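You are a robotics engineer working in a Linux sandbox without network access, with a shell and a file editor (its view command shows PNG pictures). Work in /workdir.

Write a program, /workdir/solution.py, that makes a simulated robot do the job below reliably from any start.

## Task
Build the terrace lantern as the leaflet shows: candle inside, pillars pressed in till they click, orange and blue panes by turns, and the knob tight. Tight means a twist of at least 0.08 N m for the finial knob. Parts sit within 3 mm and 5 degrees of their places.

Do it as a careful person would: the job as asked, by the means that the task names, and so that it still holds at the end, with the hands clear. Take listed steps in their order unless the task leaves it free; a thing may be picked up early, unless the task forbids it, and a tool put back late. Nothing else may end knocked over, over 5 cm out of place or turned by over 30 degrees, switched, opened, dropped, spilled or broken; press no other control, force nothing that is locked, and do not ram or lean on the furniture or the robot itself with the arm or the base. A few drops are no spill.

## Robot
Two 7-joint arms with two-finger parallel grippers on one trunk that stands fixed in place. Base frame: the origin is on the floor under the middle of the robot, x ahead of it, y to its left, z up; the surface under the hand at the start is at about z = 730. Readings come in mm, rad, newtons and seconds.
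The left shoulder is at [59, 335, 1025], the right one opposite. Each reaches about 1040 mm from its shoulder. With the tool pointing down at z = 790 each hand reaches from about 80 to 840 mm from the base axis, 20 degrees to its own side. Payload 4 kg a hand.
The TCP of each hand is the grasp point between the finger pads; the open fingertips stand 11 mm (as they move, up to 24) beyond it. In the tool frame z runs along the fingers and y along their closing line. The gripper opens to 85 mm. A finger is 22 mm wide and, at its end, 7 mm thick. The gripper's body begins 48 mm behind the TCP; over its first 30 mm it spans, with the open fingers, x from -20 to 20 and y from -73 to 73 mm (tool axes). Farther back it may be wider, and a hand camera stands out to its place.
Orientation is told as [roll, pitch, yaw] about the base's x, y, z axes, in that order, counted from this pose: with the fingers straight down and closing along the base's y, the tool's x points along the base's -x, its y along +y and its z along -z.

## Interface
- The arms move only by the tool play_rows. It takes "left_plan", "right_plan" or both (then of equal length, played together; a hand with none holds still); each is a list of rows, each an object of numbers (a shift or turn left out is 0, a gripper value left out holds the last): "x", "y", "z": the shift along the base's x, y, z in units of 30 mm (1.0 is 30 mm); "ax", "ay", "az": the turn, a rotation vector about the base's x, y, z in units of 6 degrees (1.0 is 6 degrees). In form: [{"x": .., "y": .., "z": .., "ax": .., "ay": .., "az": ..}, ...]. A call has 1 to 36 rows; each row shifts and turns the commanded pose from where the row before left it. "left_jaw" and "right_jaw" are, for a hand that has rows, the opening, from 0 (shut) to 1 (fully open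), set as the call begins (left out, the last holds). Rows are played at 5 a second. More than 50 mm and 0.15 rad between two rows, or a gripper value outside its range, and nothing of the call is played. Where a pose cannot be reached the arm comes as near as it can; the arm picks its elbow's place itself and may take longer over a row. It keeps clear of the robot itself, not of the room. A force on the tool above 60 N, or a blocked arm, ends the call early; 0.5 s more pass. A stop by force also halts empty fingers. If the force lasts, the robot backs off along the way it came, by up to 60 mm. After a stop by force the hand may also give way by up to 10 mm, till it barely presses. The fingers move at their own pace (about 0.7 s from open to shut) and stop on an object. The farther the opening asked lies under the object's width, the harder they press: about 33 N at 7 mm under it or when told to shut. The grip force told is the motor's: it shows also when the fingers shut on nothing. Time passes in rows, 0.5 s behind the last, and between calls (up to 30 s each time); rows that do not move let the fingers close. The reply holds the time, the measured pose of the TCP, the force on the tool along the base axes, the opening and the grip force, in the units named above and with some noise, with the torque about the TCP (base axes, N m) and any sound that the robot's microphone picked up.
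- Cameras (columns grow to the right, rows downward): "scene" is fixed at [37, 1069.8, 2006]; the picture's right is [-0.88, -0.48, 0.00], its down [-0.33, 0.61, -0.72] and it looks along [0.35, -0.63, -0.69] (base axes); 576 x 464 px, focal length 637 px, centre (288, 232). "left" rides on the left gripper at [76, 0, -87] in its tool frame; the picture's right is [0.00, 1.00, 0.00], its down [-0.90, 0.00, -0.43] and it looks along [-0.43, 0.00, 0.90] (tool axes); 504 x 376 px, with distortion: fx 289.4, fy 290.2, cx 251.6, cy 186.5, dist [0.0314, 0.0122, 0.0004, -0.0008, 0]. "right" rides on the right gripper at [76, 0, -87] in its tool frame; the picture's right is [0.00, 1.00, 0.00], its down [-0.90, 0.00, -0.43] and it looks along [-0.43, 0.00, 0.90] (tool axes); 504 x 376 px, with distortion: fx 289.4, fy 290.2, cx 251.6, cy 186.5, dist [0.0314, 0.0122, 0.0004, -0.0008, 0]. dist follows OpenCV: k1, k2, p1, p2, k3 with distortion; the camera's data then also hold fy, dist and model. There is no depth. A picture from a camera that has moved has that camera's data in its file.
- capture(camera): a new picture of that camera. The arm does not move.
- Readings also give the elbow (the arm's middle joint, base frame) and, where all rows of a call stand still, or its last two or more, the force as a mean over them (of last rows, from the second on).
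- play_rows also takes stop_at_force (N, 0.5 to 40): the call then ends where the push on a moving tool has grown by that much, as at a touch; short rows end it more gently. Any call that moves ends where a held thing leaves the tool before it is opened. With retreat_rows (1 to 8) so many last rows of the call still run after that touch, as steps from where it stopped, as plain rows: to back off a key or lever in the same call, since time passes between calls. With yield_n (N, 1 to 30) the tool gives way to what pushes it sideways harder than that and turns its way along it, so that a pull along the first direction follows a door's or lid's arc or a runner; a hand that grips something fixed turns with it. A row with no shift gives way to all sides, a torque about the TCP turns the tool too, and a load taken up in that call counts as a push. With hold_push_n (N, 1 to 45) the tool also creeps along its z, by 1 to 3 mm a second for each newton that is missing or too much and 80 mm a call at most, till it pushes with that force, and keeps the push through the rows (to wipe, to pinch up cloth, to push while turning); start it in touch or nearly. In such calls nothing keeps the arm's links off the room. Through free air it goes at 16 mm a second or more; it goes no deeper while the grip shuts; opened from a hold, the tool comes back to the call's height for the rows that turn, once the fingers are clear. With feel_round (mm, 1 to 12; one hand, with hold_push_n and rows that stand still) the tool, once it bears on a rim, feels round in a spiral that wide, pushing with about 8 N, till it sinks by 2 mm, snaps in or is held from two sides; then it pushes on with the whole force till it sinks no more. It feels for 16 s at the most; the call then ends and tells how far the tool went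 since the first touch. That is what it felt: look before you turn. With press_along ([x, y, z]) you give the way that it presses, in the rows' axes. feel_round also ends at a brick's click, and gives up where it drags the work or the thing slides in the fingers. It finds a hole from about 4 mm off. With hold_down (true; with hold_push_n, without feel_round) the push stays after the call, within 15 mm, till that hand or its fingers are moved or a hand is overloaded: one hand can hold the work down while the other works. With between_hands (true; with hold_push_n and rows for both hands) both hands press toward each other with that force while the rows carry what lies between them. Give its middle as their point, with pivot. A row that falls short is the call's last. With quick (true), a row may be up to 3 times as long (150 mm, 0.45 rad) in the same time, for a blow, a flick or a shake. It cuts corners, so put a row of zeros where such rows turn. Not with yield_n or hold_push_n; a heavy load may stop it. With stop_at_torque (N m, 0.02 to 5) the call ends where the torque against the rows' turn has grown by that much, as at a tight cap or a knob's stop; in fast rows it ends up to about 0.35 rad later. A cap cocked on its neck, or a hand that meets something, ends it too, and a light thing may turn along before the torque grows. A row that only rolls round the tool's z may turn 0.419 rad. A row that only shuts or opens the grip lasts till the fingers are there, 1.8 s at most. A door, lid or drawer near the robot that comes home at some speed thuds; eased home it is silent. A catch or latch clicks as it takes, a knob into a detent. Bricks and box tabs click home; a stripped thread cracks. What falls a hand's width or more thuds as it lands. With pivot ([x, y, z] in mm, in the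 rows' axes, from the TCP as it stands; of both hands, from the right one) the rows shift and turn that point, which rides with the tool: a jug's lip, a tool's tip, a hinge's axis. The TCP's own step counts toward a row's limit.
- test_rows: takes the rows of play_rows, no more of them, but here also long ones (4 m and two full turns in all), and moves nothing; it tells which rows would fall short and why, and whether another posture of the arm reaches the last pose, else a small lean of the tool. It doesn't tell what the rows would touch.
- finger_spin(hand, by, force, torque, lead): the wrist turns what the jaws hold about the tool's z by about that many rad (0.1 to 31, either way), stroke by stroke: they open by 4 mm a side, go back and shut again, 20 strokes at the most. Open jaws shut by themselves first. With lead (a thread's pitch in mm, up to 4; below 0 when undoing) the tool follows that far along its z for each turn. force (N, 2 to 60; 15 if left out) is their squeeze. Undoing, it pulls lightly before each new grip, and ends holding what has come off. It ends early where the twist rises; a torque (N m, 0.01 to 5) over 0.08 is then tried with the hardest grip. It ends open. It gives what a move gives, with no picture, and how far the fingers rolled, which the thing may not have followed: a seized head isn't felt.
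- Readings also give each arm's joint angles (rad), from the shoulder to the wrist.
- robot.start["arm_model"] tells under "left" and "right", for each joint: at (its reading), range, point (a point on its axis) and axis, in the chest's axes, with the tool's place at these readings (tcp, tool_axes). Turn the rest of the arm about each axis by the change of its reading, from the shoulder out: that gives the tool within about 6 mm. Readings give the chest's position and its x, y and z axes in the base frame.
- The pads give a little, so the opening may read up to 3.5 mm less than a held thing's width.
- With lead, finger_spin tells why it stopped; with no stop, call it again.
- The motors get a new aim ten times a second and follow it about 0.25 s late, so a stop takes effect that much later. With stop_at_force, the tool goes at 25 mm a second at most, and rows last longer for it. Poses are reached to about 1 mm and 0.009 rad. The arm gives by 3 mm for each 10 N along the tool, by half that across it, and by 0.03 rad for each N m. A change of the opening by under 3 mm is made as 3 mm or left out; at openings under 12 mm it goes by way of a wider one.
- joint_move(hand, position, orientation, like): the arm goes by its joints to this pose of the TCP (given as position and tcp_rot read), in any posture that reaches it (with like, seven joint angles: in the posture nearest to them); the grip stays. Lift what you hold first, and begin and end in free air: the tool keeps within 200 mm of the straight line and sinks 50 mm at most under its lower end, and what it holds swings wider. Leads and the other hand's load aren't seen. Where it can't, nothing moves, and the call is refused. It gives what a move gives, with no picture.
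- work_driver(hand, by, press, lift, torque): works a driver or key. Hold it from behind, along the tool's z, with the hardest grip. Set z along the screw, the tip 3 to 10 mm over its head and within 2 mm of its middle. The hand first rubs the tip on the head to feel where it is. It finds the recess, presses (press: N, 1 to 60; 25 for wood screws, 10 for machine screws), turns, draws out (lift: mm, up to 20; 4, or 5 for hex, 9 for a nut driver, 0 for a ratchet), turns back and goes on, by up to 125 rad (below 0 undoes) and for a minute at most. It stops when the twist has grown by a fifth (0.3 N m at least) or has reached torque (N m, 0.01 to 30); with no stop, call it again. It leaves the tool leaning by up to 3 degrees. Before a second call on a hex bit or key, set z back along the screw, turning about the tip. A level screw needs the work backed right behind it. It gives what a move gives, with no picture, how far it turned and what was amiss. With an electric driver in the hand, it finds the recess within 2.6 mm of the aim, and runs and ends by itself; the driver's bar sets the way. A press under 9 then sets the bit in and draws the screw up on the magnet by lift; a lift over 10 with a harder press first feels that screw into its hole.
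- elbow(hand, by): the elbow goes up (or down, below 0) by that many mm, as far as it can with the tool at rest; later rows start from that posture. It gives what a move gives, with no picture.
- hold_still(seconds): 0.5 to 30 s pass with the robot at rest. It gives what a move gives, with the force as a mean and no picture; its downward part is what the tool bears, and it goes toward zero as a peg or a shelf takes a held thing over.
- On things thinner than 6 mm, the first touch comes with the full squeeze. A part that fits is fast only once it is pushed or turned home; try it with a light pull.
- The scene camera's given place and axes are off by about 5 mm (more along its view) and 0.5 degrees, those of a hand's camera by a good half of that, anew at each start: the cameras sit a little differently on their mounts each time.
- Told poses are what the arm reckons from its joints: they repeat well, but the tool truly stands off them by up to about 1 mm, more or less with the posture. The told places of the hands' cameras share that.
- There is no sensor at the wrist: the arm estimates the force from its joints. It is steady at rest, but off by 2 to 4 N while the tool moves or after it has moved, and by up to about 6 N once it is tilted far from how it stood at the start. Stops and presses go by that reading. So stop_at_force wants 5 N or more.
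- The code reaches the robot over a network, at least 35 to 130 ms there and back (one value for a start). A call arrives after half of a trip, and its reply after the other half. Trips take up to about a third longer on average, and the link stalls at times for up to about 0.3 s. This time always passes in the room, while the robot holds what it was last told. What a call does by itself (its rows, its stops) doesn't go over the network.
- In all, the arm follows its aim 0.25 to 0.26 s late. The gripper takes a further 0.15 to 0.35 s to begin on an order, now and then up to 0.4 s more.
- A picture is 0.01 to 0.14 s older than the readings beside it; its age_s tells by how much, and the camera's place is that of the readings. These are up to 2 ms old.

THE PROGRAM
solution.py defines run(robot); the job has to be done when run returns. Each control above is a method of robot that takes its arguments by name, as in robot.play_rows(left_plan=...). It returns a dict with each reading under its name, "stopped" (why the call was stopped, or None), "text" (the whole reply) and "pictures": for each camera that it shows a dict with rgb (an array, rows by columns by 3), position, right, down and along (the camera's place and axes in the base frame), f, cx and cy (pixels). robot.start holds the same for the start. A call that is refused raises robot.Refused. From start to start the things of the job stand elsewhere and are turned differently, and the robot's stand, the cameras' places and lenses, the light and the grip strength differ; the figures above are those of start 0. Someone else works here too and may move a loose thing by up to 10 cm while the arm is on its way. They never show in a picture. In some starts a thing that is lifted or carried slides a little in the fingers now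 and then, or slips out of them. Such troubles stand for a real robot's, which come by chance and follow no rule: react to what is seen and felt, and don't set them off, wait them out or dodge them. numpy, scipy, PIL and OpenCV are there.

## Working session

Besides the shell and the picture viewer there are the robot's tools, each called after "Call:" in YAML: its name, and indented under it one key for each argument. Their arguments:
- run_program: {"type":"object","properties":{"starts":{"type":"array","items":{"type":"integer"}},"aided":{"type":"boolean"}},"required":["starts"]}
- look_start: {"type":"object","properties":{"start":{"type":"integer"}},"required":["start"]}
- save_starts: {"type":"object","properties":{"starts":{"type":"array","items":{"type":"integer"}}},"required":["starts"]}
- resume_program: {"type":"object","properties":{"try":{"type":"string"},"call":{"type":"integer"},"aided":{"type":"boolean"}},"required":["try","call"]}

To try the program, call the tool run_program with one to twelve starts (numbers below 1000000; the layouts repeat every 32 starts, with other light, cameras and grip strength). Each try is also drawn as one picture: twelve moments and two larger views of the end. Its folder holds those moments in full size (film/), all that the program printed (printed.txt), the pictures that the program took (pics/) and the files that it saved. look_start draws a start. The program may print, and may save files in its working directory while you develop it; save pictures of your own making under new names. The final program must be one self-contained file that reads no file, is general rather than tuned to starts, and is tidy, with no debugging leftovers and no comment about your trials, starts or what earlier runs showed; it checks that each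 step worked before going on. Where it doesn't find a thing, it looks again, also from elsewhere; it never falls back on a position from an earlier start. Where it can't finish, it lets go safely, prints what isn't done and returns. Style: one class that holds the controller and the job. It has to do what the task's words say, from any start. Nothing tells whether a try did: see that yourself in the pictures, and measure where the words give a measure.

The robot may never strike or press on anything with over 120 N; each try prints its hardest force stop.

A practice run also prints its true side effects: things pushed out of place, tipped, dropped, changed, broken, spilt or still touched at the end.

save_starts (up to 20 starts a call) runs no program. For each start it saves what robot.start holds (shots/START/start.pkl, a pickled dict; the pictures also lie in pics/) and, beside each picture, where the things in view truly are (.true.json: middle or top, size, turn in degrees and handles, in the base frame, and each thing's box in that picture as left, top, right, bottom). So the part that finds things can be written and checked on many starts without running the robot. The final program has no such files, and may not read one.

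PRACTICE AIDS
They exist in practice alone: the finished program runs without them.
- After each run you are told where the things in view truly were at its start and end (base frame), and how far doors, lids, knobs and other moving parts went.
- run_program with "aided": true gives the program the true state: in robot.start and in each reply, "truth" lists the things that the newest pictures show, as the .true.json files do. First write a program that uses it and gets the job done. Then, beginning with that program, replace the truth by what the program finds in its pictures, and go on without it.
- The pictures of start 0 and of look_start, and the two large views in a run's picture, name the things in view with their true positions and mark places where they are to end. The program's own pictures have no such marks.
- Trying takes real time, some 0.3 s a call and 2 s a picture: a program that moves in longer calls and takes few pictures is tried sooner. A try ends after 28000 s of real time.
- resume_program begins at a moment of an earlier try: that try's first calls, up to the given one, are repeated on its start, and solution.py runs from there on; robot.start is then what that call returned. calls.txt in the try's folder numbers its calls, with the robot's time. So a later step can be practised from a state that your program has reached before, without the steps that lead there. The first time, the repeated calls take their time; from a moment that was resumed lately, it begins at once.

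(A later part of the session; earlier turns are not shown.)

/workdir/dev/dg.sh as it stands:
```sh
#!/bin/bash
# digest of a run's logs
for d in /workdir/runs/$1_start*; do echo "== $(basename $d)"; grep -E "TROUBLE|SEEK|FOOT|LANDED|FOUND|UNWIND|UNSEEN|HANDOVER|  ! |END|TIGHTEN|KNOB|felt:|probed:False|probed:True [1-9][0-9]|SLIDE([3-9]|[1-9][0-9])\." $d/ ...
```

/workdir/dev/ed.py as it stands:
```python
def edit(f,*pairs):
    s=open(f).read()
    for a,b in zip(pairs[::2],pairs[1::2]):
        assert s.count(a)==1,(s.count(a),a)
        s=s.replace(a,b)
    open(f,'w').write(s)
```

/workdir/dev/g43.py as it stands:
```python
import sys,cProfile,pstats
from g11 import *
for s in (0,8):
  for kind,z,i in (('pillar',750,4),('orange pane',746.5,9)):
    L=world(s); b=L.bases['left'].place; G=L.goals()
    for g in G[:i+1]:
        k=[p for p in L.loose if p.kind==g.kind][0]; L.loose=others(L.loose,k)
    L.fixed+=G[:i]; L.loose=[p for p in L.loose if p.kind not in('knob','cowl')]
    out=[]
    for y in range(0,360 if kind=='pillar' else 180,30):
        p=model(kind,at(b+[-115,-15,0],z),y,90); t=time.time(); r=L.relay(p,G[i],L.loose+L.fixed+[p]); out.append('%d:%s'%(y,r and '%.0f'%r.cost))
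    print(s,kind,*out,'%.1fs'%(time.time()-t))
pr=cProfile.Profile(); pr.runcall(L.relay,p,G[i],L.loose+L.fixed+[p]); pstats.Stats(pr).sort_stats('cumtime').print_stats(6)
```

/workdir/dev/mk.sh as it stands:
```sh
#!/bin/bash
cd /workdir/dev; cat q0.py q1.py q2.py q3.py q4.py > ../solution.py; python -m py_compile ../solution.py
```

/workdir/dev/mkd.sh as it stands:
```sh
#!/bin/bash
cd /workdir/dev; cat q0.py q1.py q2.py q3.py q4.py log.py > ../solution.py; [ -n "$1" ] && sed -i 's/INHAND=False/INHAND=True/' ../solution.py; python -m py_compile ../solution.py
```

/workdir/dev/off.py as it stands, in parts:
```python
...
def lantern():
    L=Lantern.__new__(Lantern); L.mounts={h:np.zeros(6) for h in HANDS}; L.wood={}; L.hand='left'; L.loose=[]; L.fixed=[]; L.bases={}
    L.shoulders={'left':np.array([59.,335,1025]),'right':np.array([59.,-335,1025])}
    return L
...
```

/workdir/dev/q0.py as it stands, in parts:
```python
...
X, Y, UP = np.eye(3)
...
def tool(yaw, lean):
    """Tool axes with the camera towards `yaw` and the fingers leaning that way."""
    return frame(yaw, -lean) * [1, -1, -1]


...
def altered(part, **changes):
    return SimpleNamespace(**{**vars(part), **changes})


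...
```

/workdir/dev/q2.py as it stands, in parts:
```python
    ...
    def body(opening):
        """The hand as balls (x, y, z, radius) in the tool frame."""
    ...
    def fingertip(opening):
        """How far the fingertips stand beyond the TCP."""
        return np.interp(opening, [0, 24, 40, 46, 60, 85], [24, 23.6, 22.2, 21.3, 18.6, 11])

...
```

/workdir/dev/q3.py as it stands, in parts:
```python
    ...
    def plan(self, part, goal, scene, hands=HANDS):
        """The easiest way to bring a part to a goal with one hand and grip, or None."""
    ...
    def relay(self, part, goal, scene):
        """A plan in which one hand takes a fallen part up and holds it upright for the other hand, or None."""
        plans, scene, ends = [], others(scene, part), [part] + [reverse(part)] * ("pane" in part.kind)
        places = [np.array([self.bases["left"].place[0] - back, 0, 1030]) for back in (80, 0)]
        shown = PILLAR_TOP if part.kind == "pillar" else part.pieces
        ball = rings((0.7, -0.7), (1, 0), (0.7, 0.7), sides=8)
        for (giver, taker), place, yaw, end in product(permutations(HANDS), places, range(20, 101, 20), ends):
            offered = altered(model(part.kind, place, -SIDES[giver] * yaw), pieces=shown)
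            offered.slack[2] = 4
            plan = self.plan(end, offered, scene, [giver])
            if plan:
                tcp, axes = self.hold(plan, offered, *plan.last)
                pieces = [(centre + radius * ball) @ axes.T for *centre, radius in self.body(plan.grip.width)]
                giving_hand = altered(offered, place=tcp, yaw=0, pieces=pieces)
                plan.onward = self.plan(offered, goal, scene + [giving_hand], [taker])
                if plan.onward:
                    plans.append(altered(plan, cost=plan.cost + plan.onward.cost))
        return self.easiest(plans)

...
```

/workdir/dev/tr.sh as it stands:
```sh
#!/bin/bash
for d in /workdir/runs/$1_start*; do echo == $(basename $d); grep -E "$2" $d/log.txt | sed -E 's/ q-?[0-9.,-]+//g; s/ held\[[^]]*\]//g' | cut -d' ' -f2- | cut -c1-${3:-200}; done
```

```bash
cd /workdir/runs; for s in 96 109 99 104; do echo "== $s"; tail -n +4 037_start$s/log.txt | grep -v "SEEK" | sed -E 's/ q-?[0-9.,-]+//g; s/ held\[[^]]*\]//g; s/ d\[[^]]*\]//g; s/; the commanded pose is now the.*//; s/stopped in row//; s/ s[01]\.[0-9]+//g; s/ +/ /g; s/RECOVER gap[0-9.]+ at\[[^]]*\] (LANDED:False )?/REC /; s/the (pillar|orange pane|blue pane) is not in the fingers/NIF/; s/ end\[[^]]*\]//' | grep -v "went since" | cut -c1-165 | head -32; done
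```

```text
== 96
78 FOUND [699. 266. 770.] y0 t0
78 found roof(763,-217,y27,t0,s0.99) cup(699,191,y0,t0,s1.00) cand(699,266,y0,t0,s0.75) cowl(510,257,y174,t31,s0.97) knob(561,-80,y250,t90,s0.98) ppppppooobbb 0.64
112 FOUND [601. 5. 750.] y105 t90
112 TROUBLE pill r15/20>30/20 #21 gap9.6/31N INJECT REC #22 UNSEEN NIF
152 ~pill l-75/0>-30/0 #25 gap9.6/31N
215 ~pill l-30/0>120/-90 #26 gap9.6/31N HANDOVER r30/40>45/40 flip #27 gap9.6/32N flip at[ 0.4 -0.2 1.1] F16:-0c
248 FOUND [ 702. -162. 750.] y217 t90
248 TROUBLE pill r15/20>15/20 #28 gap9.6/31N INJECT REC #29 UNSEEN NIF
286 ~pill r37/0>-90/0 #32 gap9.6/31N
352 ~pill r-90/0>-100/-90 #33 gap10.0/31N HANDOVER l-10/50>-45/50 flip #34 gap10.0/30N flip at[-0.3 0. 1. ] c
389 FOUND [709. 167. 750.] y176 t90
389 TROUBLE pill l-45/20>-30/20 #35 gap9.6/30N INJECT REC #36 UNSEEN NIF
414 UNWIND
425 -> 85.2
442 ! l [ 558.5 118.9 1007.5] ['left hand out of reach, approached as far as the arm can: row 4 (row 4: joint 4 at its end (1 is at the should']
447 ! l [ 559. 118.7 1007.8] ['left hand out of reach, approached as far as the arm can: row 1 (row 1: joint 4, 5 at its end (1 is at the sho']
448 ! l [ 559.6 119.7 1007.6] ['left hand out of reach, approached as far as the arm can: row 1 (row 1: joint 4, 5 at its end (1 is at the sho']
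449 ! l [ 559.5 122.1 1007.8] ['left hand out of reach, approached as far as the arm can: row 1 (row 1: joint 4 at its end (1 is at the should']
450 ! l [ 559.9 124.5 1008.2] ['left hand out of reach, approached as far as the arm can: row 1 (row 1: joint 4 at its end (1 is at the should']
450 UNWIND
450 ! l [ 560.7 125.6 1007.1] ['left hand out of reach, approached as far as the arm can: row 1 (row 1: joint 4 at its end (1 is at the should']
460 -> 85.2
475 ~pill l-4/6>160/-84 #39 gap9.6/31N HANDOVER r40/30>60/30 flip #40 gap9.6/30N flip at[ 0.1 0.7 -1.8] F16:-1c
507 FOUND [ 664. -147. 757.] y333 t99
507 TROUBLE oran r-1/25>30/25 #41 gap2.8/26N INJECT REC #42 UNSEEN NIF
537 ~oran r-27/0>30/9 #45 gap45.6/31N
600 ~oran l30/0>-80/90 #46 gap45.6/31N HANDOVER r10/50>30/50 #47 gap2.8/26N at[ 0.8 -0.2 0.1]
628 FOUND [599. 9. 746.] y243 t90
628 TROUBLE blue r0/30>90/30 #48 gap2.8/26N INJECT REC #49 UNSEEN NIF
680 ! l [557.9 112.3 981.4] ['left hand out of reach, approached as far as the arm can: row 3 (row 3: joint 4, 5 at its end (1 is at the sho']
686 ! l [559. 112.8 981.6] ['left hand out of reach, approached as far as the arm can: row 1 (row 1: joint 4, 5 at its end (1 is at the sho']
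687 ! l [559.7 113.7 982.1] ['left hand out of reach, approached as far as the arm can: row 1 (row 1: joint 4, 5 at its end (1 is at the sho']
== 109
75 FOUND [750. 315. 770.] y0 t0
75 found roof(778,-214,y-8,t0,s0.88) cup(559,332,y176,t42,s0.93) cand(750,315,y0,t0,s0.92) cowl(748,165,y0,t0,s1.00) knob(636,-40,y49,t90,s0.97) ppppppooobbb 0.47
114 FOUND [651. 123. 750.] y369 t90
114 TROUBLE pill l-30/25>-30/25 #19 gap10.0/22N INJECT REC #20 UNSEEN NIF
151 pill l-45/25>-30/25 #23 gap9.6/21N at[-0.4 -0.1 0.9] F16:-0c
180 ! l [779.8 -79.4 981.9] ['left hand out of reach, approached as far as the arm can: row 5 (row 5: joint 4 at its end (1 is at the should']
181 ! l [781.6 -79.2 982.2] ['left hand out of reach, approached as far as the arm can: row 1 (row 1: joint 4 at its end (1 is at the should']
182 ! l [782.2 -78.1 981.3] ['left hand out of reach, approached as far as the arm can: row 1 (row 1: joint 4 at its end (1 is at the should']
183 ! l [783.8 -78. 982. ] ['left hand out of reach, approached as far as the arm can: row 1 (row 1: joint 4 at its end (1 is at the should']
183 UNWIND
185 ! l [ 742.5 -20.4 1001.2] ['heard: thud', ' 4 (left hand): the held thing left the tool
195 FOUND [833. -80. 750.] y340 t90
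195 TROUBLE pill l-30/25>-30/25 #24 gap10.0/21N INJECT REC #25 UNSEEN 4 (left hand): the held thing left the tool
267 ~pill r5/25>80/115 #28 gap10.0/22N HANDOVER l-25/45>-45/45 #29 gap10.0/22N at[ 0.6 -0.1 -0.8] F16:-1c
317 FOUND [767. 119. 750.] y185 t90
317 TROUBLE pill l-45/20>-30/20 #30 gap9.6/22N INJECT REC #31 UNSEEN NIF
386 ~pill l5/20>140/-70 #34 gap10.0/22N HANDOVER r50/50>45/50 flip #35 gap9.6/22N flip at[-0.3 -0.3 1.2] F16:4c
415 FOUND [703. -72. 746.] y150 t90
415 TROUBLE oran r-2/30>30/30 #36 gap2.9/17N INJECT REC #37 UNSEEN NIF
436 TROUBLE ~oran r-30/12>0/12 #40 gap55.2/0N REC #41 something is in the way to the orange pane
452 ! r [716.7 -81. 783.5] [' 4 (right hand): the held thing left the tool
458 TROUBLE ~oran r-30/30>60/120 #42 gap42.8/21N REC #43 4 (right hand): the held thing left the tool
495 ~oran l-27/35>30/35 #44 gap43.6/22N
561 ~oran r30/6>-120/-84 #45 gap45.6/22N HANDOVER l-30/50>30/50 flip #46 gap3.1/17N flip at[ 0.3 -0.5 -0.5]
589 FOUND [645. 57. 746.] y241 t90
589 TROUBLE blue l-0/25>-90/25 #47 gap2.9/18N INJECT REC #48 UNSEEN NIF
651 blue l-0/25>-90/25 #51 gap2.9/17N at[-1.4 -0.3 16.4] #52 SLIDE-0.0 RIM[-1.4 -0.3 16.4] probed:True 6s
657 END cpu 144
== 99
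108 FOUND [660. 121. 750.] y404 t90
108 TROUBLE pill l-30/20>-15/20 #16 gap10.0/44N INJECT REC #17 UNSEEN NIF
133 TROUBLE ~pill l-136/0>0/0 #20 gap22.0/0N REC #21 something is in the way to the pillar
159 TROUBLE ~pill r42/20>80/110 #22 gap22.4/1N REC #23 something is in the way to the pillar
187 TROUBLE ~pill l42/0>0/0 #24 gap22.0/0N REC #25 something is in the way to the pillar
227 ~pill l-113/0>0/0 #26 gap9.6/44N
293 TROUBLE ~pill r0/16>-160/-74 #27 gap9.6/44N HANDOVER l5/45>15/45 flip #28 gap29.6/0N REC flip #29 something is in the way to the pillar
355 TROUBLE ~pill r48/12>-160/-78 #30 gap9.6/43N HANDOVER l20/45>15/45 flip #31 gap30.4/0N REC flip #32 something is in the way to the pillar
388 ~pill r47/12>30/12 #33 gap9.6/44N
444 TROUBLE ~pill r30/12>-160/-78 #34 gap10.0/44N HANDOVER l20/45>15/45 flip #35 gap30.4/0N REC flip #36 something is in the way to the pillar
504 TROUBLE ~pill r55/12>-160/-78 #37 gap10.0/44N HANDOVER l20/45>15/45 flip #38 gap30.0/0N REC flip #39 something is in the way to the pillar
535 ~pill r55/12>30/12 #40 gap10.0/43N
591 TROUBLE ~pill r30/12>-160/-78 #41 gap10.0/44N HANDOVER l20/45>15/45 flip #42 gap30.0/0N REC flip #43 something is in the way to the pillar
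649 TROUBLE ~pill r55/12>-160/-78 #44 gap9.6/44N HANDOVER l20/45>15/45 flip #45 gap30.0/0N REC flip #46 something is in the way to the pillar
649 TROUBLE GIVEUP pillar something is in the way to the pillar
692 ~pill r54/16>30/16 #47 gap9.6/44N
745 TROUBLE ~pill r30/12>-160/-78 #48 gap9.6/44N HANDOVER l5/40>0/40 flip #49 gap30.0/0N REC flip #50 something is in the way to the pillar
796 ! l [ 557.4 79. 1014.6] ['left hand out of reach, approached as far as the arm can: row 2 (row 2: joint 4 at its end (1 is at the should']
805 ! l [ 551.6 111.8 1013.6] ['left hand out of reach, approached as far as the arm can: row 2 (row 2: joint 4 at its end (1 is at the should']
806 ! l [ 551.8 114.8 1013.5] ['left hand out of reach, approached as far as the arm can: row 1 (row 1: joint 4 at its end (1 is at the should']
807 ! l [ 552.3 123.7 1014.5] ['left hand out of reach, approached as far as the arm can: row 1 (row 1: joint 4 at its end (1 is at the should']
811 UNWIND
823 -> 85.2
847 ~pill l30/0>160/-90 #51 gap9.6/44N HANDOVER r70/50>75/50 flip #52 gap9.6/44N flip at[ 0.1 0.1 20.5] #53 SLIDE-3.0 RIM[ 0.1 0.1 20.5] felt:True F16:6c
867 ! r [704.9 150.7 981.5] ['right hand out of reach, approached as far as the arm can: row 6 (row 6: joint 4 at its end (1 is at the shoul']
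868 ! r [704.9 152.4 981.2] ['right hand out of reach, approached as far as the arm can: row 1 (row 1: joint 4 at its end (1 is at the shoul']
869 ! r [704.6 155.4 982.1] ['right hand out of reach, approached as far as the arm can: row 1 (row 1: joint 4 at its end (1 is at the shoul']
870 ! r [705.2 158.3 980.8] ['right hand out of reach, approached as far as the arm can: row 1 (row 1: joint 4 at its end (1 is at the shoul']
870 UNWIND
880 -> 10.0
883 ! r [703.4 146.2 997.7] ['right hand out of reach, approached as far as the arm can: row 12 (row 12: joint 4 at its end (1 is at the sho']
884 ! r [703.7 148.8 997.3] ['right hand out of reach, approached as far as the arm can: row 1 (row 1: joint 4 at its end (1 is at the shoul']
== 104
106 FOUND [672. 69. 750.] y84 t90
106 TROUBLE pill l-30/25>-30/25 #16 gap10.1/27N INJECT REC #17 UNSEEN NIF
141 ~pill l-96/6>0/6 #20 gap10.1/27N
209 ~pill r0/6>-120/-84 #21 gap9.5/26N HANDOVER l-30/45>0/45 flip #22 gap9.5/27N flip at[-0.1 0.4 9.5] #23 SLIDE0.3 RIM[-0.1 0.4 9.5] felt:True F16:1c
227 ! l [771.2 -31.7 982.4] ['left hand out of reach, approached as far as the arm can: row 5 (row 5: joint 4 at its end (1 is at the should']
228 ! l [773.6 -30.6 980.5] ['left hand out of reach, approached as far as the arm can: row 1 (row 1: joint 4 at its end (1 is at the should']
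229 ! l [775.2 -30.9 981.1] ['left hand out of reach, approached as far as the arm can: row 1 (row 1: joint 4 at its end (1 is at the should']
230 ! l [775.9 -30.2 981.1] ['left hand out of reach, approached as far as the arm can: row 1 (row 1: joint 4 at its end (1 is at the should']
230 UNWIND
237 -> 10.1
240 ! l [778.6 -15.7 986.5] ['left hand out of reach, approached as far as the arm can: row 10 (row 10: joint 4 at its end (1 is at the shou']
241 ! l [779.1 -16.8 985.7] ['left hand out of reach, approached as far as the arm can: row 1 (row 1: joint 4 at its end (1 is at the should']
242 ! l [780.2 -17.7 983.6] ['left hand out of reach, approached as far as the arm can: row 1 (row 1: joint 4 at its end (1 is at the should']
243 ! l [780.6 -18.8 983.7] ['left hand out of reach, approached as far as the arm can: row 1 (row 1: joint 4 at its end (1 is at the should']
253 ! l [610.2 -44. 893.8] ['heard: thud']
312 TROUBLE pill l-30/20>-15/20 #24 gap10.1/27N INJECT REC #25 UNSEEN the pillar is not to be seen
312 TROUBLE GIVEUP pillar the pillar is not to be seen
336 ! r [760.7 115.4 981.1] ['right hand out of reach, approached as far as the arm can: row 7 (row 7: joint 4 at its end (1 is at the shoul']
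336 ! r [760.4 118.2 980.8] ['right hand out of reach, approached as far as the arm can: row 1 (row 1: joint 4 at its end (1 is at the shoul']
337 ! r [761. 120.6 980.3] ['right hand out of reach, approached as far as the arm can: row 1 (row 1: joint 4 at its end (1 is at the shoul']
338 ! r [760.7 123.4 980.2] ['right hand out of reach, approached as far as the arm can: row 1 (row 1: joint 4 at its end (1 is at the shoul']
338 UNWIND
346 -> 10.1
350 ! r [750.8 123.1 996.3] ['right hand out of reach, approached as far as the arm can: row 12 (row 12: joint 4 at its end (1 is at the sho']
351 ! r [750.9 125.1 994.5] ['right hand out of reach, approached as far as the arm can: row 1 (row 1: joint 4 at its end (1 is at the shoul']
352 ! r [751.9 127.9 994.6] ['right hand out of reach, approached as far as the arm can: row 1 (row 1: joint 4 at its end (1 is at the shoul']
353 ! r [752.5 129.4 993.5] ['right hand out of reach, approached as far as the arm can: row 1 (row 1: joint 4 at its end (1 is at the shoul']
365 TROUBLE pill r30/25>30/25 #41 gap10.1/27N INJECT REC #42 the hand does not get to its place
393 pill r30/25>30/25 #43 gap10.1/27N at[-0.5 0.6 0.8] F16:1c
411 ! l [669.6 76.1 982.7] ['left hand out of reach, approached as far as the arm can: row 8 (row 8: the arm is stretched; short by 6.0 mm ']
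412 ! l [669.5 74.7 982.9] ['left hand out of reach, approached as far as the arm can: row 1 (row 1: joint 4 at its end (1 is at the should']
413 ! l [669.2 74.6 982.9] ['left hand out of reach, approached as far as the arm can: row 1 (row 1: joint 4 at its end (1 is at the should']
```

```bash
cd /workdir/dev; cat > g45.py <<'E'
from off import *
L=lantern()
def balls(yaw,lean,h,width,inset,op):
    ax=tool(yaw,lean); held=np.array([inset-11,0,L.fingertip(width)-inset]); tcp=h*UP-ax@held; B=L.body(op); return tcp+B[:,:3]@ax.T,B[:,3]
for ok,g,t in ((0,(-160,-78),(20,45)),(0,(-160,-78),(5,40)),(1,(160,-84),(40,30)),(1,(120,-90),(30,40)),(1,(-100,-90),(-10,50)),(1,(80,115),(-25,45)),(1,(140,-70),(50,50)),(1,(160,-90),(70,50)),(1,(-120,-84),(-30,45)),(1,(-60,102),(30,30))):
    o=[]
    for h in (-8,-22,-34):
        a,ra=balls(*g,h,9.6,4,9.6); b,rb=balls(*t,14,9.6,10,30)
        D=np.linalg.norm(a[:,None]-b[None],axis=2)-ra[:,None]-rb[None]
        o.append('%.0f/%.0f/%.0f'%(D.min(),D[ra>20].min(),D[ra>28].min()))
    print(ok,g,t,*o)
E
python g45.py; sed -n '/^293/,/^355/p' ../runs/037_start99/log.txt | cut -c1-330
```

```text
0 (-160, -78) (20, 45) 8/10/10 21/23/23 32/35/35
0 (-160, -78) (5, 40) 7/23/23 20/35/35 30/46/46
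1 (160, -84) (40, 30) 5/39/41 18/48/52 29/53/60
1 (120, -90) (30, 40) 8/42/57 21/52/64 33/58/68
1 (-100, -90) (-10, 50) 8/38/56 21/49/63 33/58/68
1 (80, 115) (-25, 45) -1/53/68 11/61/76 22/69/83
1 (140, -70) (50, 50) 2/17/35 13/28/40 23/36/44
1 (160, -90) (70, 50) 8/38/56 21/49/63 33/58/68
1 (-120, -84) (-30, 45) 6/35/51 19/45/57 30/53/63
1 (-60, 102) (30, 30) -1/48/49 11/53/53 22/58/58
293 TROUBLE ~pill r0/16>-160/-74 #27 d[ 0.4 -1.4] s0.73 q0.8,1.1,-0.1,0.4,1.1,-1.0 held[0.2 1.1] gap9.6/44N HANDOVER l5/45>15/45 flip #28 d[-0.5 -0.3] s1.00 q0.9,0.4,0.0,0.8,0.9,-1.3 held[0. 0.] gap29.6/0N RECOVER gap9.6 at[ 594.   -8. 1018.] flip #29 d[ 1.7 -1.1] s0.75 something is in the way to the pillar
355 TROUBLE ~pill r48/12>-160/-78 #30 d[0.1 0.3] s0.82 q0.8,1.0,0.0,-0.0,1.0,0.1 held[-1.3  0.4] gap9.6/43N HANDOVER l20/45>15/45 flip #31 d[-0.4 -1. ] s1.00 q0.9,0.5,0.0,0.8,1.2,-1.5 held[0. 0.] gap30.4/0N RECOVER gap9.6 at[ 595.   -7. 1016.] flip #32 d[  0.5 -10. ] s0.69 something is in the way to the pillar
```

```bash
cd /workdir/dev; python - <<'E'
from ed import edit
edit('q3.py','''                if plan.onward:
                    plans.append(altered(plan, cost=plan.cost + plan.onward.cost))
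''','''                if plan.onward and axes[:, 2] @ tool(offered.yaw + plan.onward.side, plan.onward.lean)[:, 2] < 0.55:
                    plans.append(altered(plan, cost=plan.cost + plan.onward.cost))
''','''        """A plan in which one hand takes a fallen part up and holds it upright for the other hand, or None."""
''','''        """A plan in which one hand holds a fallen part upright and the other takes it from another side, or None."""
''')
E
python g43.py 2>&1 | head -4 | cut -c1-150; ./mkd.sh
```

```text
0 pillar 0:29 30:27 60:27 90:28 120:21 150:15 180:13 210:11 240:14 270:25 300:14 330:29 5.0s
0 orange pane 0:39 30:37 60:42 90:42 120:36 150:36 3.5s
8 pillar 0:24 30:24 60:25 90:28 120:37 150:41 180:35 210:33 240:33 270:41 300:38 330:27 4.6s
8 orange pane 0:35 30:31 60:31 90:25 120:None 150:29 3.3s
```

Call:
run_program:
  starts: [321,331]
  aided: true

```text
start 321: the program ran to its end; ended at 932 s after 574 calls; force stops 0; side effects: none; picture: runs/038_start321/film.png
truly, at the start (base frame, mm): candle cup middle [699.0, 190.0, 756.0], turned -90.0 degrees; candle middle [699.0, 265.0, 770.0], turned -90.0 degrees; orange glass pane middle [589.0, 280.0, 797.0], turned 0.0 degrees; blue glass pane middle [589.0, 204.0, 797.0], turned 0.0 degrees; orange glass pane middle [589.0, 242.0, 797.0], turned 0.0 degrees; blue glass pane middle [589.0, 166.0, 797.0], turned 0.0 degrees; orange glass pane middle [589.0, 128.0, 797.0], turned 0.0 degrees; blue glass pane middle [589.0, 90.0, 797.0], turned 0.0 degrees; lantern roof middle [734.0, -225.0, 786.0], turned -90.0 degrees; copper cowl middle [521.0, -99.0, 749.0], turned 0.0 degrees; lantern pillar middle [564.0, -145.0, 799.0], turned -90.0 degrees; lantern pillar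 middle [564.0, -205.0, 799.0], turned -90.0 degrees; lantern pillar middle [564.0, -265.0, 799.0], turned -90.0 degrees; lantern pillar middle [624.0, -145.0, 799.0], turned -90.0 degrees; lantern pillar middle [624.0, -205.0, 799.0], turned -90.0 degrees; lantern pillar middle [624.0, -265.0, 799.0], turned -90.0 degrees
truly, at the end (base frame, mm): candle cup middle [694.0, -10.0, 760.0], turned -75.0 degrees; candle middle [693.0, -10.0, 778.0], turned -106.0 degrees; orange glass pane middle [670.0, 32.0, 801.0], turned 29.0 degrees; blue glass pane middle [644.0, -9.0, 801.0], turned 89.0 degrees; orange glass pane middle [667.0, -53.0, 801.0], turned -31.0 degrees; orange glass pane middle [744.0, -12.0, 801.0], turned 89.0 degrees; blue glass pane middle [720.0, 33.0, 801.0], turned -31.0 degrees; lantern roof middle [694.0, -10.0, 888.0], turned -89.0 degrees; copper cowl middle [694.0, -10.0, 916.0], turned 46.0 degrees; lantern pillar middle [745.0, 18.0, 804.0], turned -75.0 degrees; lantern pillar middle [693.0, -68.0, 804.0], turned -76.0 degrees; lantern pillar middle [643.0, -38.0, 804.0], turned -76.0 degrees; lantern pillar middle [695.0, 48.0, 804.0], turned -91.0 degrees; lantern pillar middle [744.0, -40.0, 804.0], turned -75.0 degrees; lantern pillar middle [644.0, 20.0, 804.0], turned -91.0 degrees; finial knob middle [694.0, -10.0, 936.0], turned 151.0 degrees

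start 331: the program ran to its end; ended at 971 s after 575 calls; force stops 0; side effects: none; picture: runs/038_start331/film.png
truly, at the start (base frame, mm): candle cup middle [699.0, 190.0, 756.0], turned -90.0 degrees; candle middle [699.0, 265.0, 770.0], turned -90.0 degrees; orange glass pane middle [589.0, 280.0, 797.0], turned 0.0 degrees; blue glass pane middle [589.0, 204.0, 797.0], turned 0.0 degrees; orange glass pane middle [589.0, 242.0, 797.0], turned 0.0 degrees; blue glass pane middle [589.0, 166.0, 797.0], turned 0.0 degrees; orange glass pane middle [589.0, 128.0, 797.0], turned 0.0 degrees; blue glass pane middle [589.0, 90.0, 797.0], turned 0.0 degrees; lantern roof middle [738.0, -264.0, 786.0], turned -113.0 degrees; copper cowl middle [806.0, -57.0, 749.0], turned 1.0 degrees; lantern pillar middle [564.0, -145.0, 799.0], turned -90.0 degrees; lantern pillar middle [564.0, -205.0, 799.0], turned -90.0 degrees; lantern pillar middle [564.0, -265.0, 799.0], turned -90.0 degrees; lantern pillar middle [624.0, -145.0, 799.0], turned -90.0 degrees; lantern pillar middle [624.0, -205.0, 799.0], turned -90.0 degrees; lantern pillar middle [624.0, -265.0, 799.0], turned -90.0 degrees
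truly, at the end (base frame, mm): candle cup middle [694.0, -10.0, 760.0], turned -92.0 degrees; candle middle [693.0, -9.0, 778.0], turned -107.0 degrees; orange glass pane middle [744.0, -12.0, 801.0], turned -92.0 degrees; blue glass pane middle [644.0, -8.0, 801.0], turned 88.0 degrees; orange glass pane middle [668.0, -53.0, 801.0], turned -32.0 degrees; blue glass pane middle [717.0, -55.0, 801.0], turned 28.0 degrees; orange glass pane middle [671.0, 34.0, 801.0], turned 28.0 degrees; blue glass pane middle [721.0, 32.0, 801.0], turned -32.0 degrees; lantern roof middle [694.0, -10.0, 888.0], turned -93.0 degrees; copper cowl middle [694.0, -10.0, 916.0], turned -15.0 degrees; lantern pillar middle [692.0, -68.0, 804.0], turned -77.0 degrees; lantern pillar middle [745.0, 17.0, 804.0], turned -77.0 degrees; lantern pillar middle [643.0, -38.0, 804.0], turned -76.0 degrees; lantern pillar middle [743.0, -41.0, 804.0], turned -91.0 degrees; lantern pillar middle [696.0, 48.0, 804.0], turned -77.0 degrees; lantern pillar middle [645.0, 20.0, 804.0], turned -91.0 degrees
```

```bash
cd /workdir/dev; ./dg.sh 038 260 | grep -v "went since"; for s in 321 331; do echo "-- $s"; grep -E "cowl|pill" ../runs/038_start$s/log.txt | sed -E 's/ q-?[0-9.,-]+//g' | cut -c1-220 | tail -9; done
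```

```text
== 038_start321
336 oran r-0/45>90/45 #24 d[-0.5  0.3] s0.97 gap3.3/22N at[-0.4  0.5 20.9] #25 SLIDE6.5 RIM[-0.4  0.5 20.9] probed:True 15s end[0.4 0.1 5.4]
427 blue l-0/25>-30/25 #29 d[-0.   0.2] s0.97 gap3.0/21N at[-0.3  0.  19.3] #30 SLIDE4.4 RIM[-0.3  0.  19.3] probed:True 10s end[-0.6  0.7  4. ]
522     ! r [522.3 -98.9 789.7] ['stopped in row 5 (right hand): the held thing left the tool
529 TROUBLE cowl r15/12>30/12 #34 d[ 0.4 -0.4] s1.00 gap42.5/27N RECOVER gap31.4 at[522. -99. 790.] LANDED:False #35 d[-1.3 -2. ] s1.00 stopped in row 5 (right hand): the held thing left the tool
590 knob r105/50>-120/-40 #38 d[-1.3 -0.3] s0.95 gap23.7/27N flip #39 under[1. 0.] #40 KNOB[-1.1 -0.4  0.9] at[-0.4 -0.5 -0.5] end[-0.4 -0.5 -0.5] flip
926 TIGHTEN right 20 120 #41 ##.#.......##.#.#..#!#!!!###
932 END cpu 20
== 038_start331
280 pill l-45/25>-30/25 #23 d[1.2 0.3] s0.79 gap9.7/26N at[-0.1  0.1 11. ] #24 SLIDE10.7  F16:2c end[ 0.4 -0.4  9.9]
409 oran l2/45>-90/45 #27 d[-0.6  2.4] s0.96 gap2.7/22N at[-0.   0.5 20.5] #28 SLIDE8.8 RIM[-0.   0.5 20.5] probed:True 30s end[-0.3  0.8  5.7]
449 oran l1/25>30/25 #29 d[0.  1.3] s0.95 gap2.7/22N at[-0.2  0.  16.1] #30 SLIDE0.5 RIM[-0.2  0.  16.1] probed:True 15s end[ 0.8  0.4 -0. ]
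483 oran l2/20>-30/20 #31 d[-0.1  2.5] s0.90 gap2.7/22N at[ 0.1  0.3 16.1] #32 SLIDE-5.4 RIM[ 0.1  0.3 16.1] probed:True 11s end[ 1.  -1.5  0.1]
551 blue r1/30>30/30 #34 d[-0.6  1. ] s0.99 gap2.7/22N at[ 0.7  0.3 19.7] #35 SLIDE5.5 RIM[ 0.7  0.3 19.7] probed:True 15s end[0.1 0.1 3.9]
587 blue r0/30>90/30 #36 d[-0.7  0.3] s0.97 gap2.7/22N at[ 0.5  0.1 15.5] #37 SLIDE1.7 RIM[ 0.5  0.1 15.5] probed:True 11s end[ 0.1 -0.2 -0.3]
673 knob r-5/50>-180/-40 #41 d[-0.7  2.2] s1.00 gap23.5/27N flip #42 under[1.  0.7] #43 KNOB[-0.6 -0.2  1.2] at[-0.7  0.7 -0.1] end[-0.7  0.7 -0.1] flip
964 TIGHTEN right 20 120 #44 .#...................!#
970 END cpu 21
-- 321
53 found roof(734,-225,y-0,t0,s0.99) cup(698,190,y0,t0,s1.00) cand(698,265,y0,t0,s0.76) cowl(520,-99,y0,t0,s1.00) knob(593,-49,y285,t90,s1.00) ppppppooobbb 0.61
148 pill l-45/25>-30/25 #18 d[ 0.7 -0.4] s0.81 held[-0.  -0.4] gap9.6/27N at[ 0.4 -0.3  0.9]  F16:2c end[ 0.7 -0.1 -0.3]
174 pill l-45/20>-30/20 #19 d[ 0.3 -0.3] s0.63 held[ 0.9 -0.7] gap9.6/27N at[0.2 0.1 1.2] c end[0.2 0.1 1.2]
204 pill l-45/20>-30/20 #20 d[ 0.2 -0.2] s0.74 held[-0.  -0.3] gap9.6/26N at[ 1.1 -0.1  0.6]  F16:0c end[ 1.1 -0.4 -0.6]
232 pill l-30/20>-30/20 #21 d[0.9 0.3] s0.65 held[ 0.1 -0.3] gap10.0/27N at[ 0.3 -0.5  0.7]  F16:1c end[ 1.  -0.1 -0.7]
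258 pill l-45/25>-30/25 #22 d[ 0.  -0.1] s0.88 held[ 0.1 -0.1] gap9.6/27N at[0.2 0.  0.5]  F16:1c end[ 0.8 -0.1 -0.6]
292 pill r30/20>30/20 #23 d[ 1.5 -0.5] s0.69 held[ 0.4 -0.1] gap10.0/27N at[1.  0.1 0.9]  F16:0c end[ 1.   0.4 -0.3]
529 TROUBLE cowl r15/12>30/12 #34 d[ 0.4 -0.4] s1.00 held[-1.4  0. ] gap42.5/27N RECOVER gap31.4 at[522. -99. 790.] LANDED:False #35 d[-1.3 -2. ] s1.00 stopped in row 5 (right hand): the held thing left the tool; the com
555 cowl r-15/12>30/12 #36 d[0.4 0.3] s1.00 held[-0.2  0.4] gap42.5/26N #37 under[ 0.2 -0.6] at[0.4 0.2 0.2] end[0.4 0.2 0.2]
-- 331
54 found roof(739,-266,y37,t0,s0.75) cup(700,189,y0,t0,s1.00) cand(700,266,y0,t0,s0.97) cowl(807,-59,y0,t0,s1.00) knob(592,-75,y535,t90,s1.00) ppppppooobbb 0.54
160 ~cowl r15/25>0/25 #19 d[-0.7  0.9] s1.00 held[-0.8  0.7] gap42.4/27N end[-0.4 -0.1  0.1]
188 pill r15/20>15/20 #20 d[-0.7  0.1] s0.71 held[ 0.3 -0.6] gap9.7/27N at[0.1 0.2 0.7]  F16:2c end[ 0.4 -0.3 -0.5]
224 pill l-45/20>-30/20 #21 d[0.7 0.3] s0.72 held[ 0.5 -1.2] gap9.7/26N at[ 0.6 -0.1  2.2]  F16:4c end[ 0.5 -0.3  1. ]
250 pill l-45/20>-30/20 #22 d[0.4 0.4] s0.69 held[-0.  -0.7] gap9.7/27N at[-0.3 -0.5  2.7]  F16:1c end[ 0.1 -0.9 -0.4]
280 pill l-45/25>-30/25 #23 d[1.2 0.3] s0.79 held[-0.8  0.3] gap9.7/26N at[-0.1  0.1 11. ] #24 SLIDE10.7  F16:2c end[ 0.4 -0.4  9.9]
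311 pill l-45/25>-30/25 #25 d[0.9 0.4] s0.83 held[ 0.8 -0.6] gap9.7/27N at[-0.2 -0.6  0.6]  F16:0c end[ 0.3 -0.7 -0.8]
348 pill r30/20>30/20 #26 d[ 0.2 -0.3] s0.71 held[ 0.3 -0.7] gap10.1/27N at[ 0.1 -0.4  0.6]  F16:2c end[ 0.9  0.2 -0.5]
639 cowl r30/16>30/16 #39 d[-0.6 -0.4] s1.00 held[-1.   0.4] gap42.8/27N #40 under[0.6 0.3] at[0.6 0.  0.3] end[0.6 0.  0.3]
```

```bash
cd /workdir/dev; ./mk.sh; awk 'length>120 {print FNR": "length": "$0}' ../solution.py; grep -c "" ../solution.py; grep -n -E "open\(|pickle|log|truth" ../solution.py | grep -v "logs" ; rm -rf /workdir/__pycache__; mkdir -p old/v039; cp q?.py old/v039/
```

```text
135: 125:     "pillar": [Grip(9.6, 22 + 0.7 * skew, height, 4, 0, (skew, -skew, 180 + skew, 180 - skew), feel=4, play=3 + (height > 0))
1297
```

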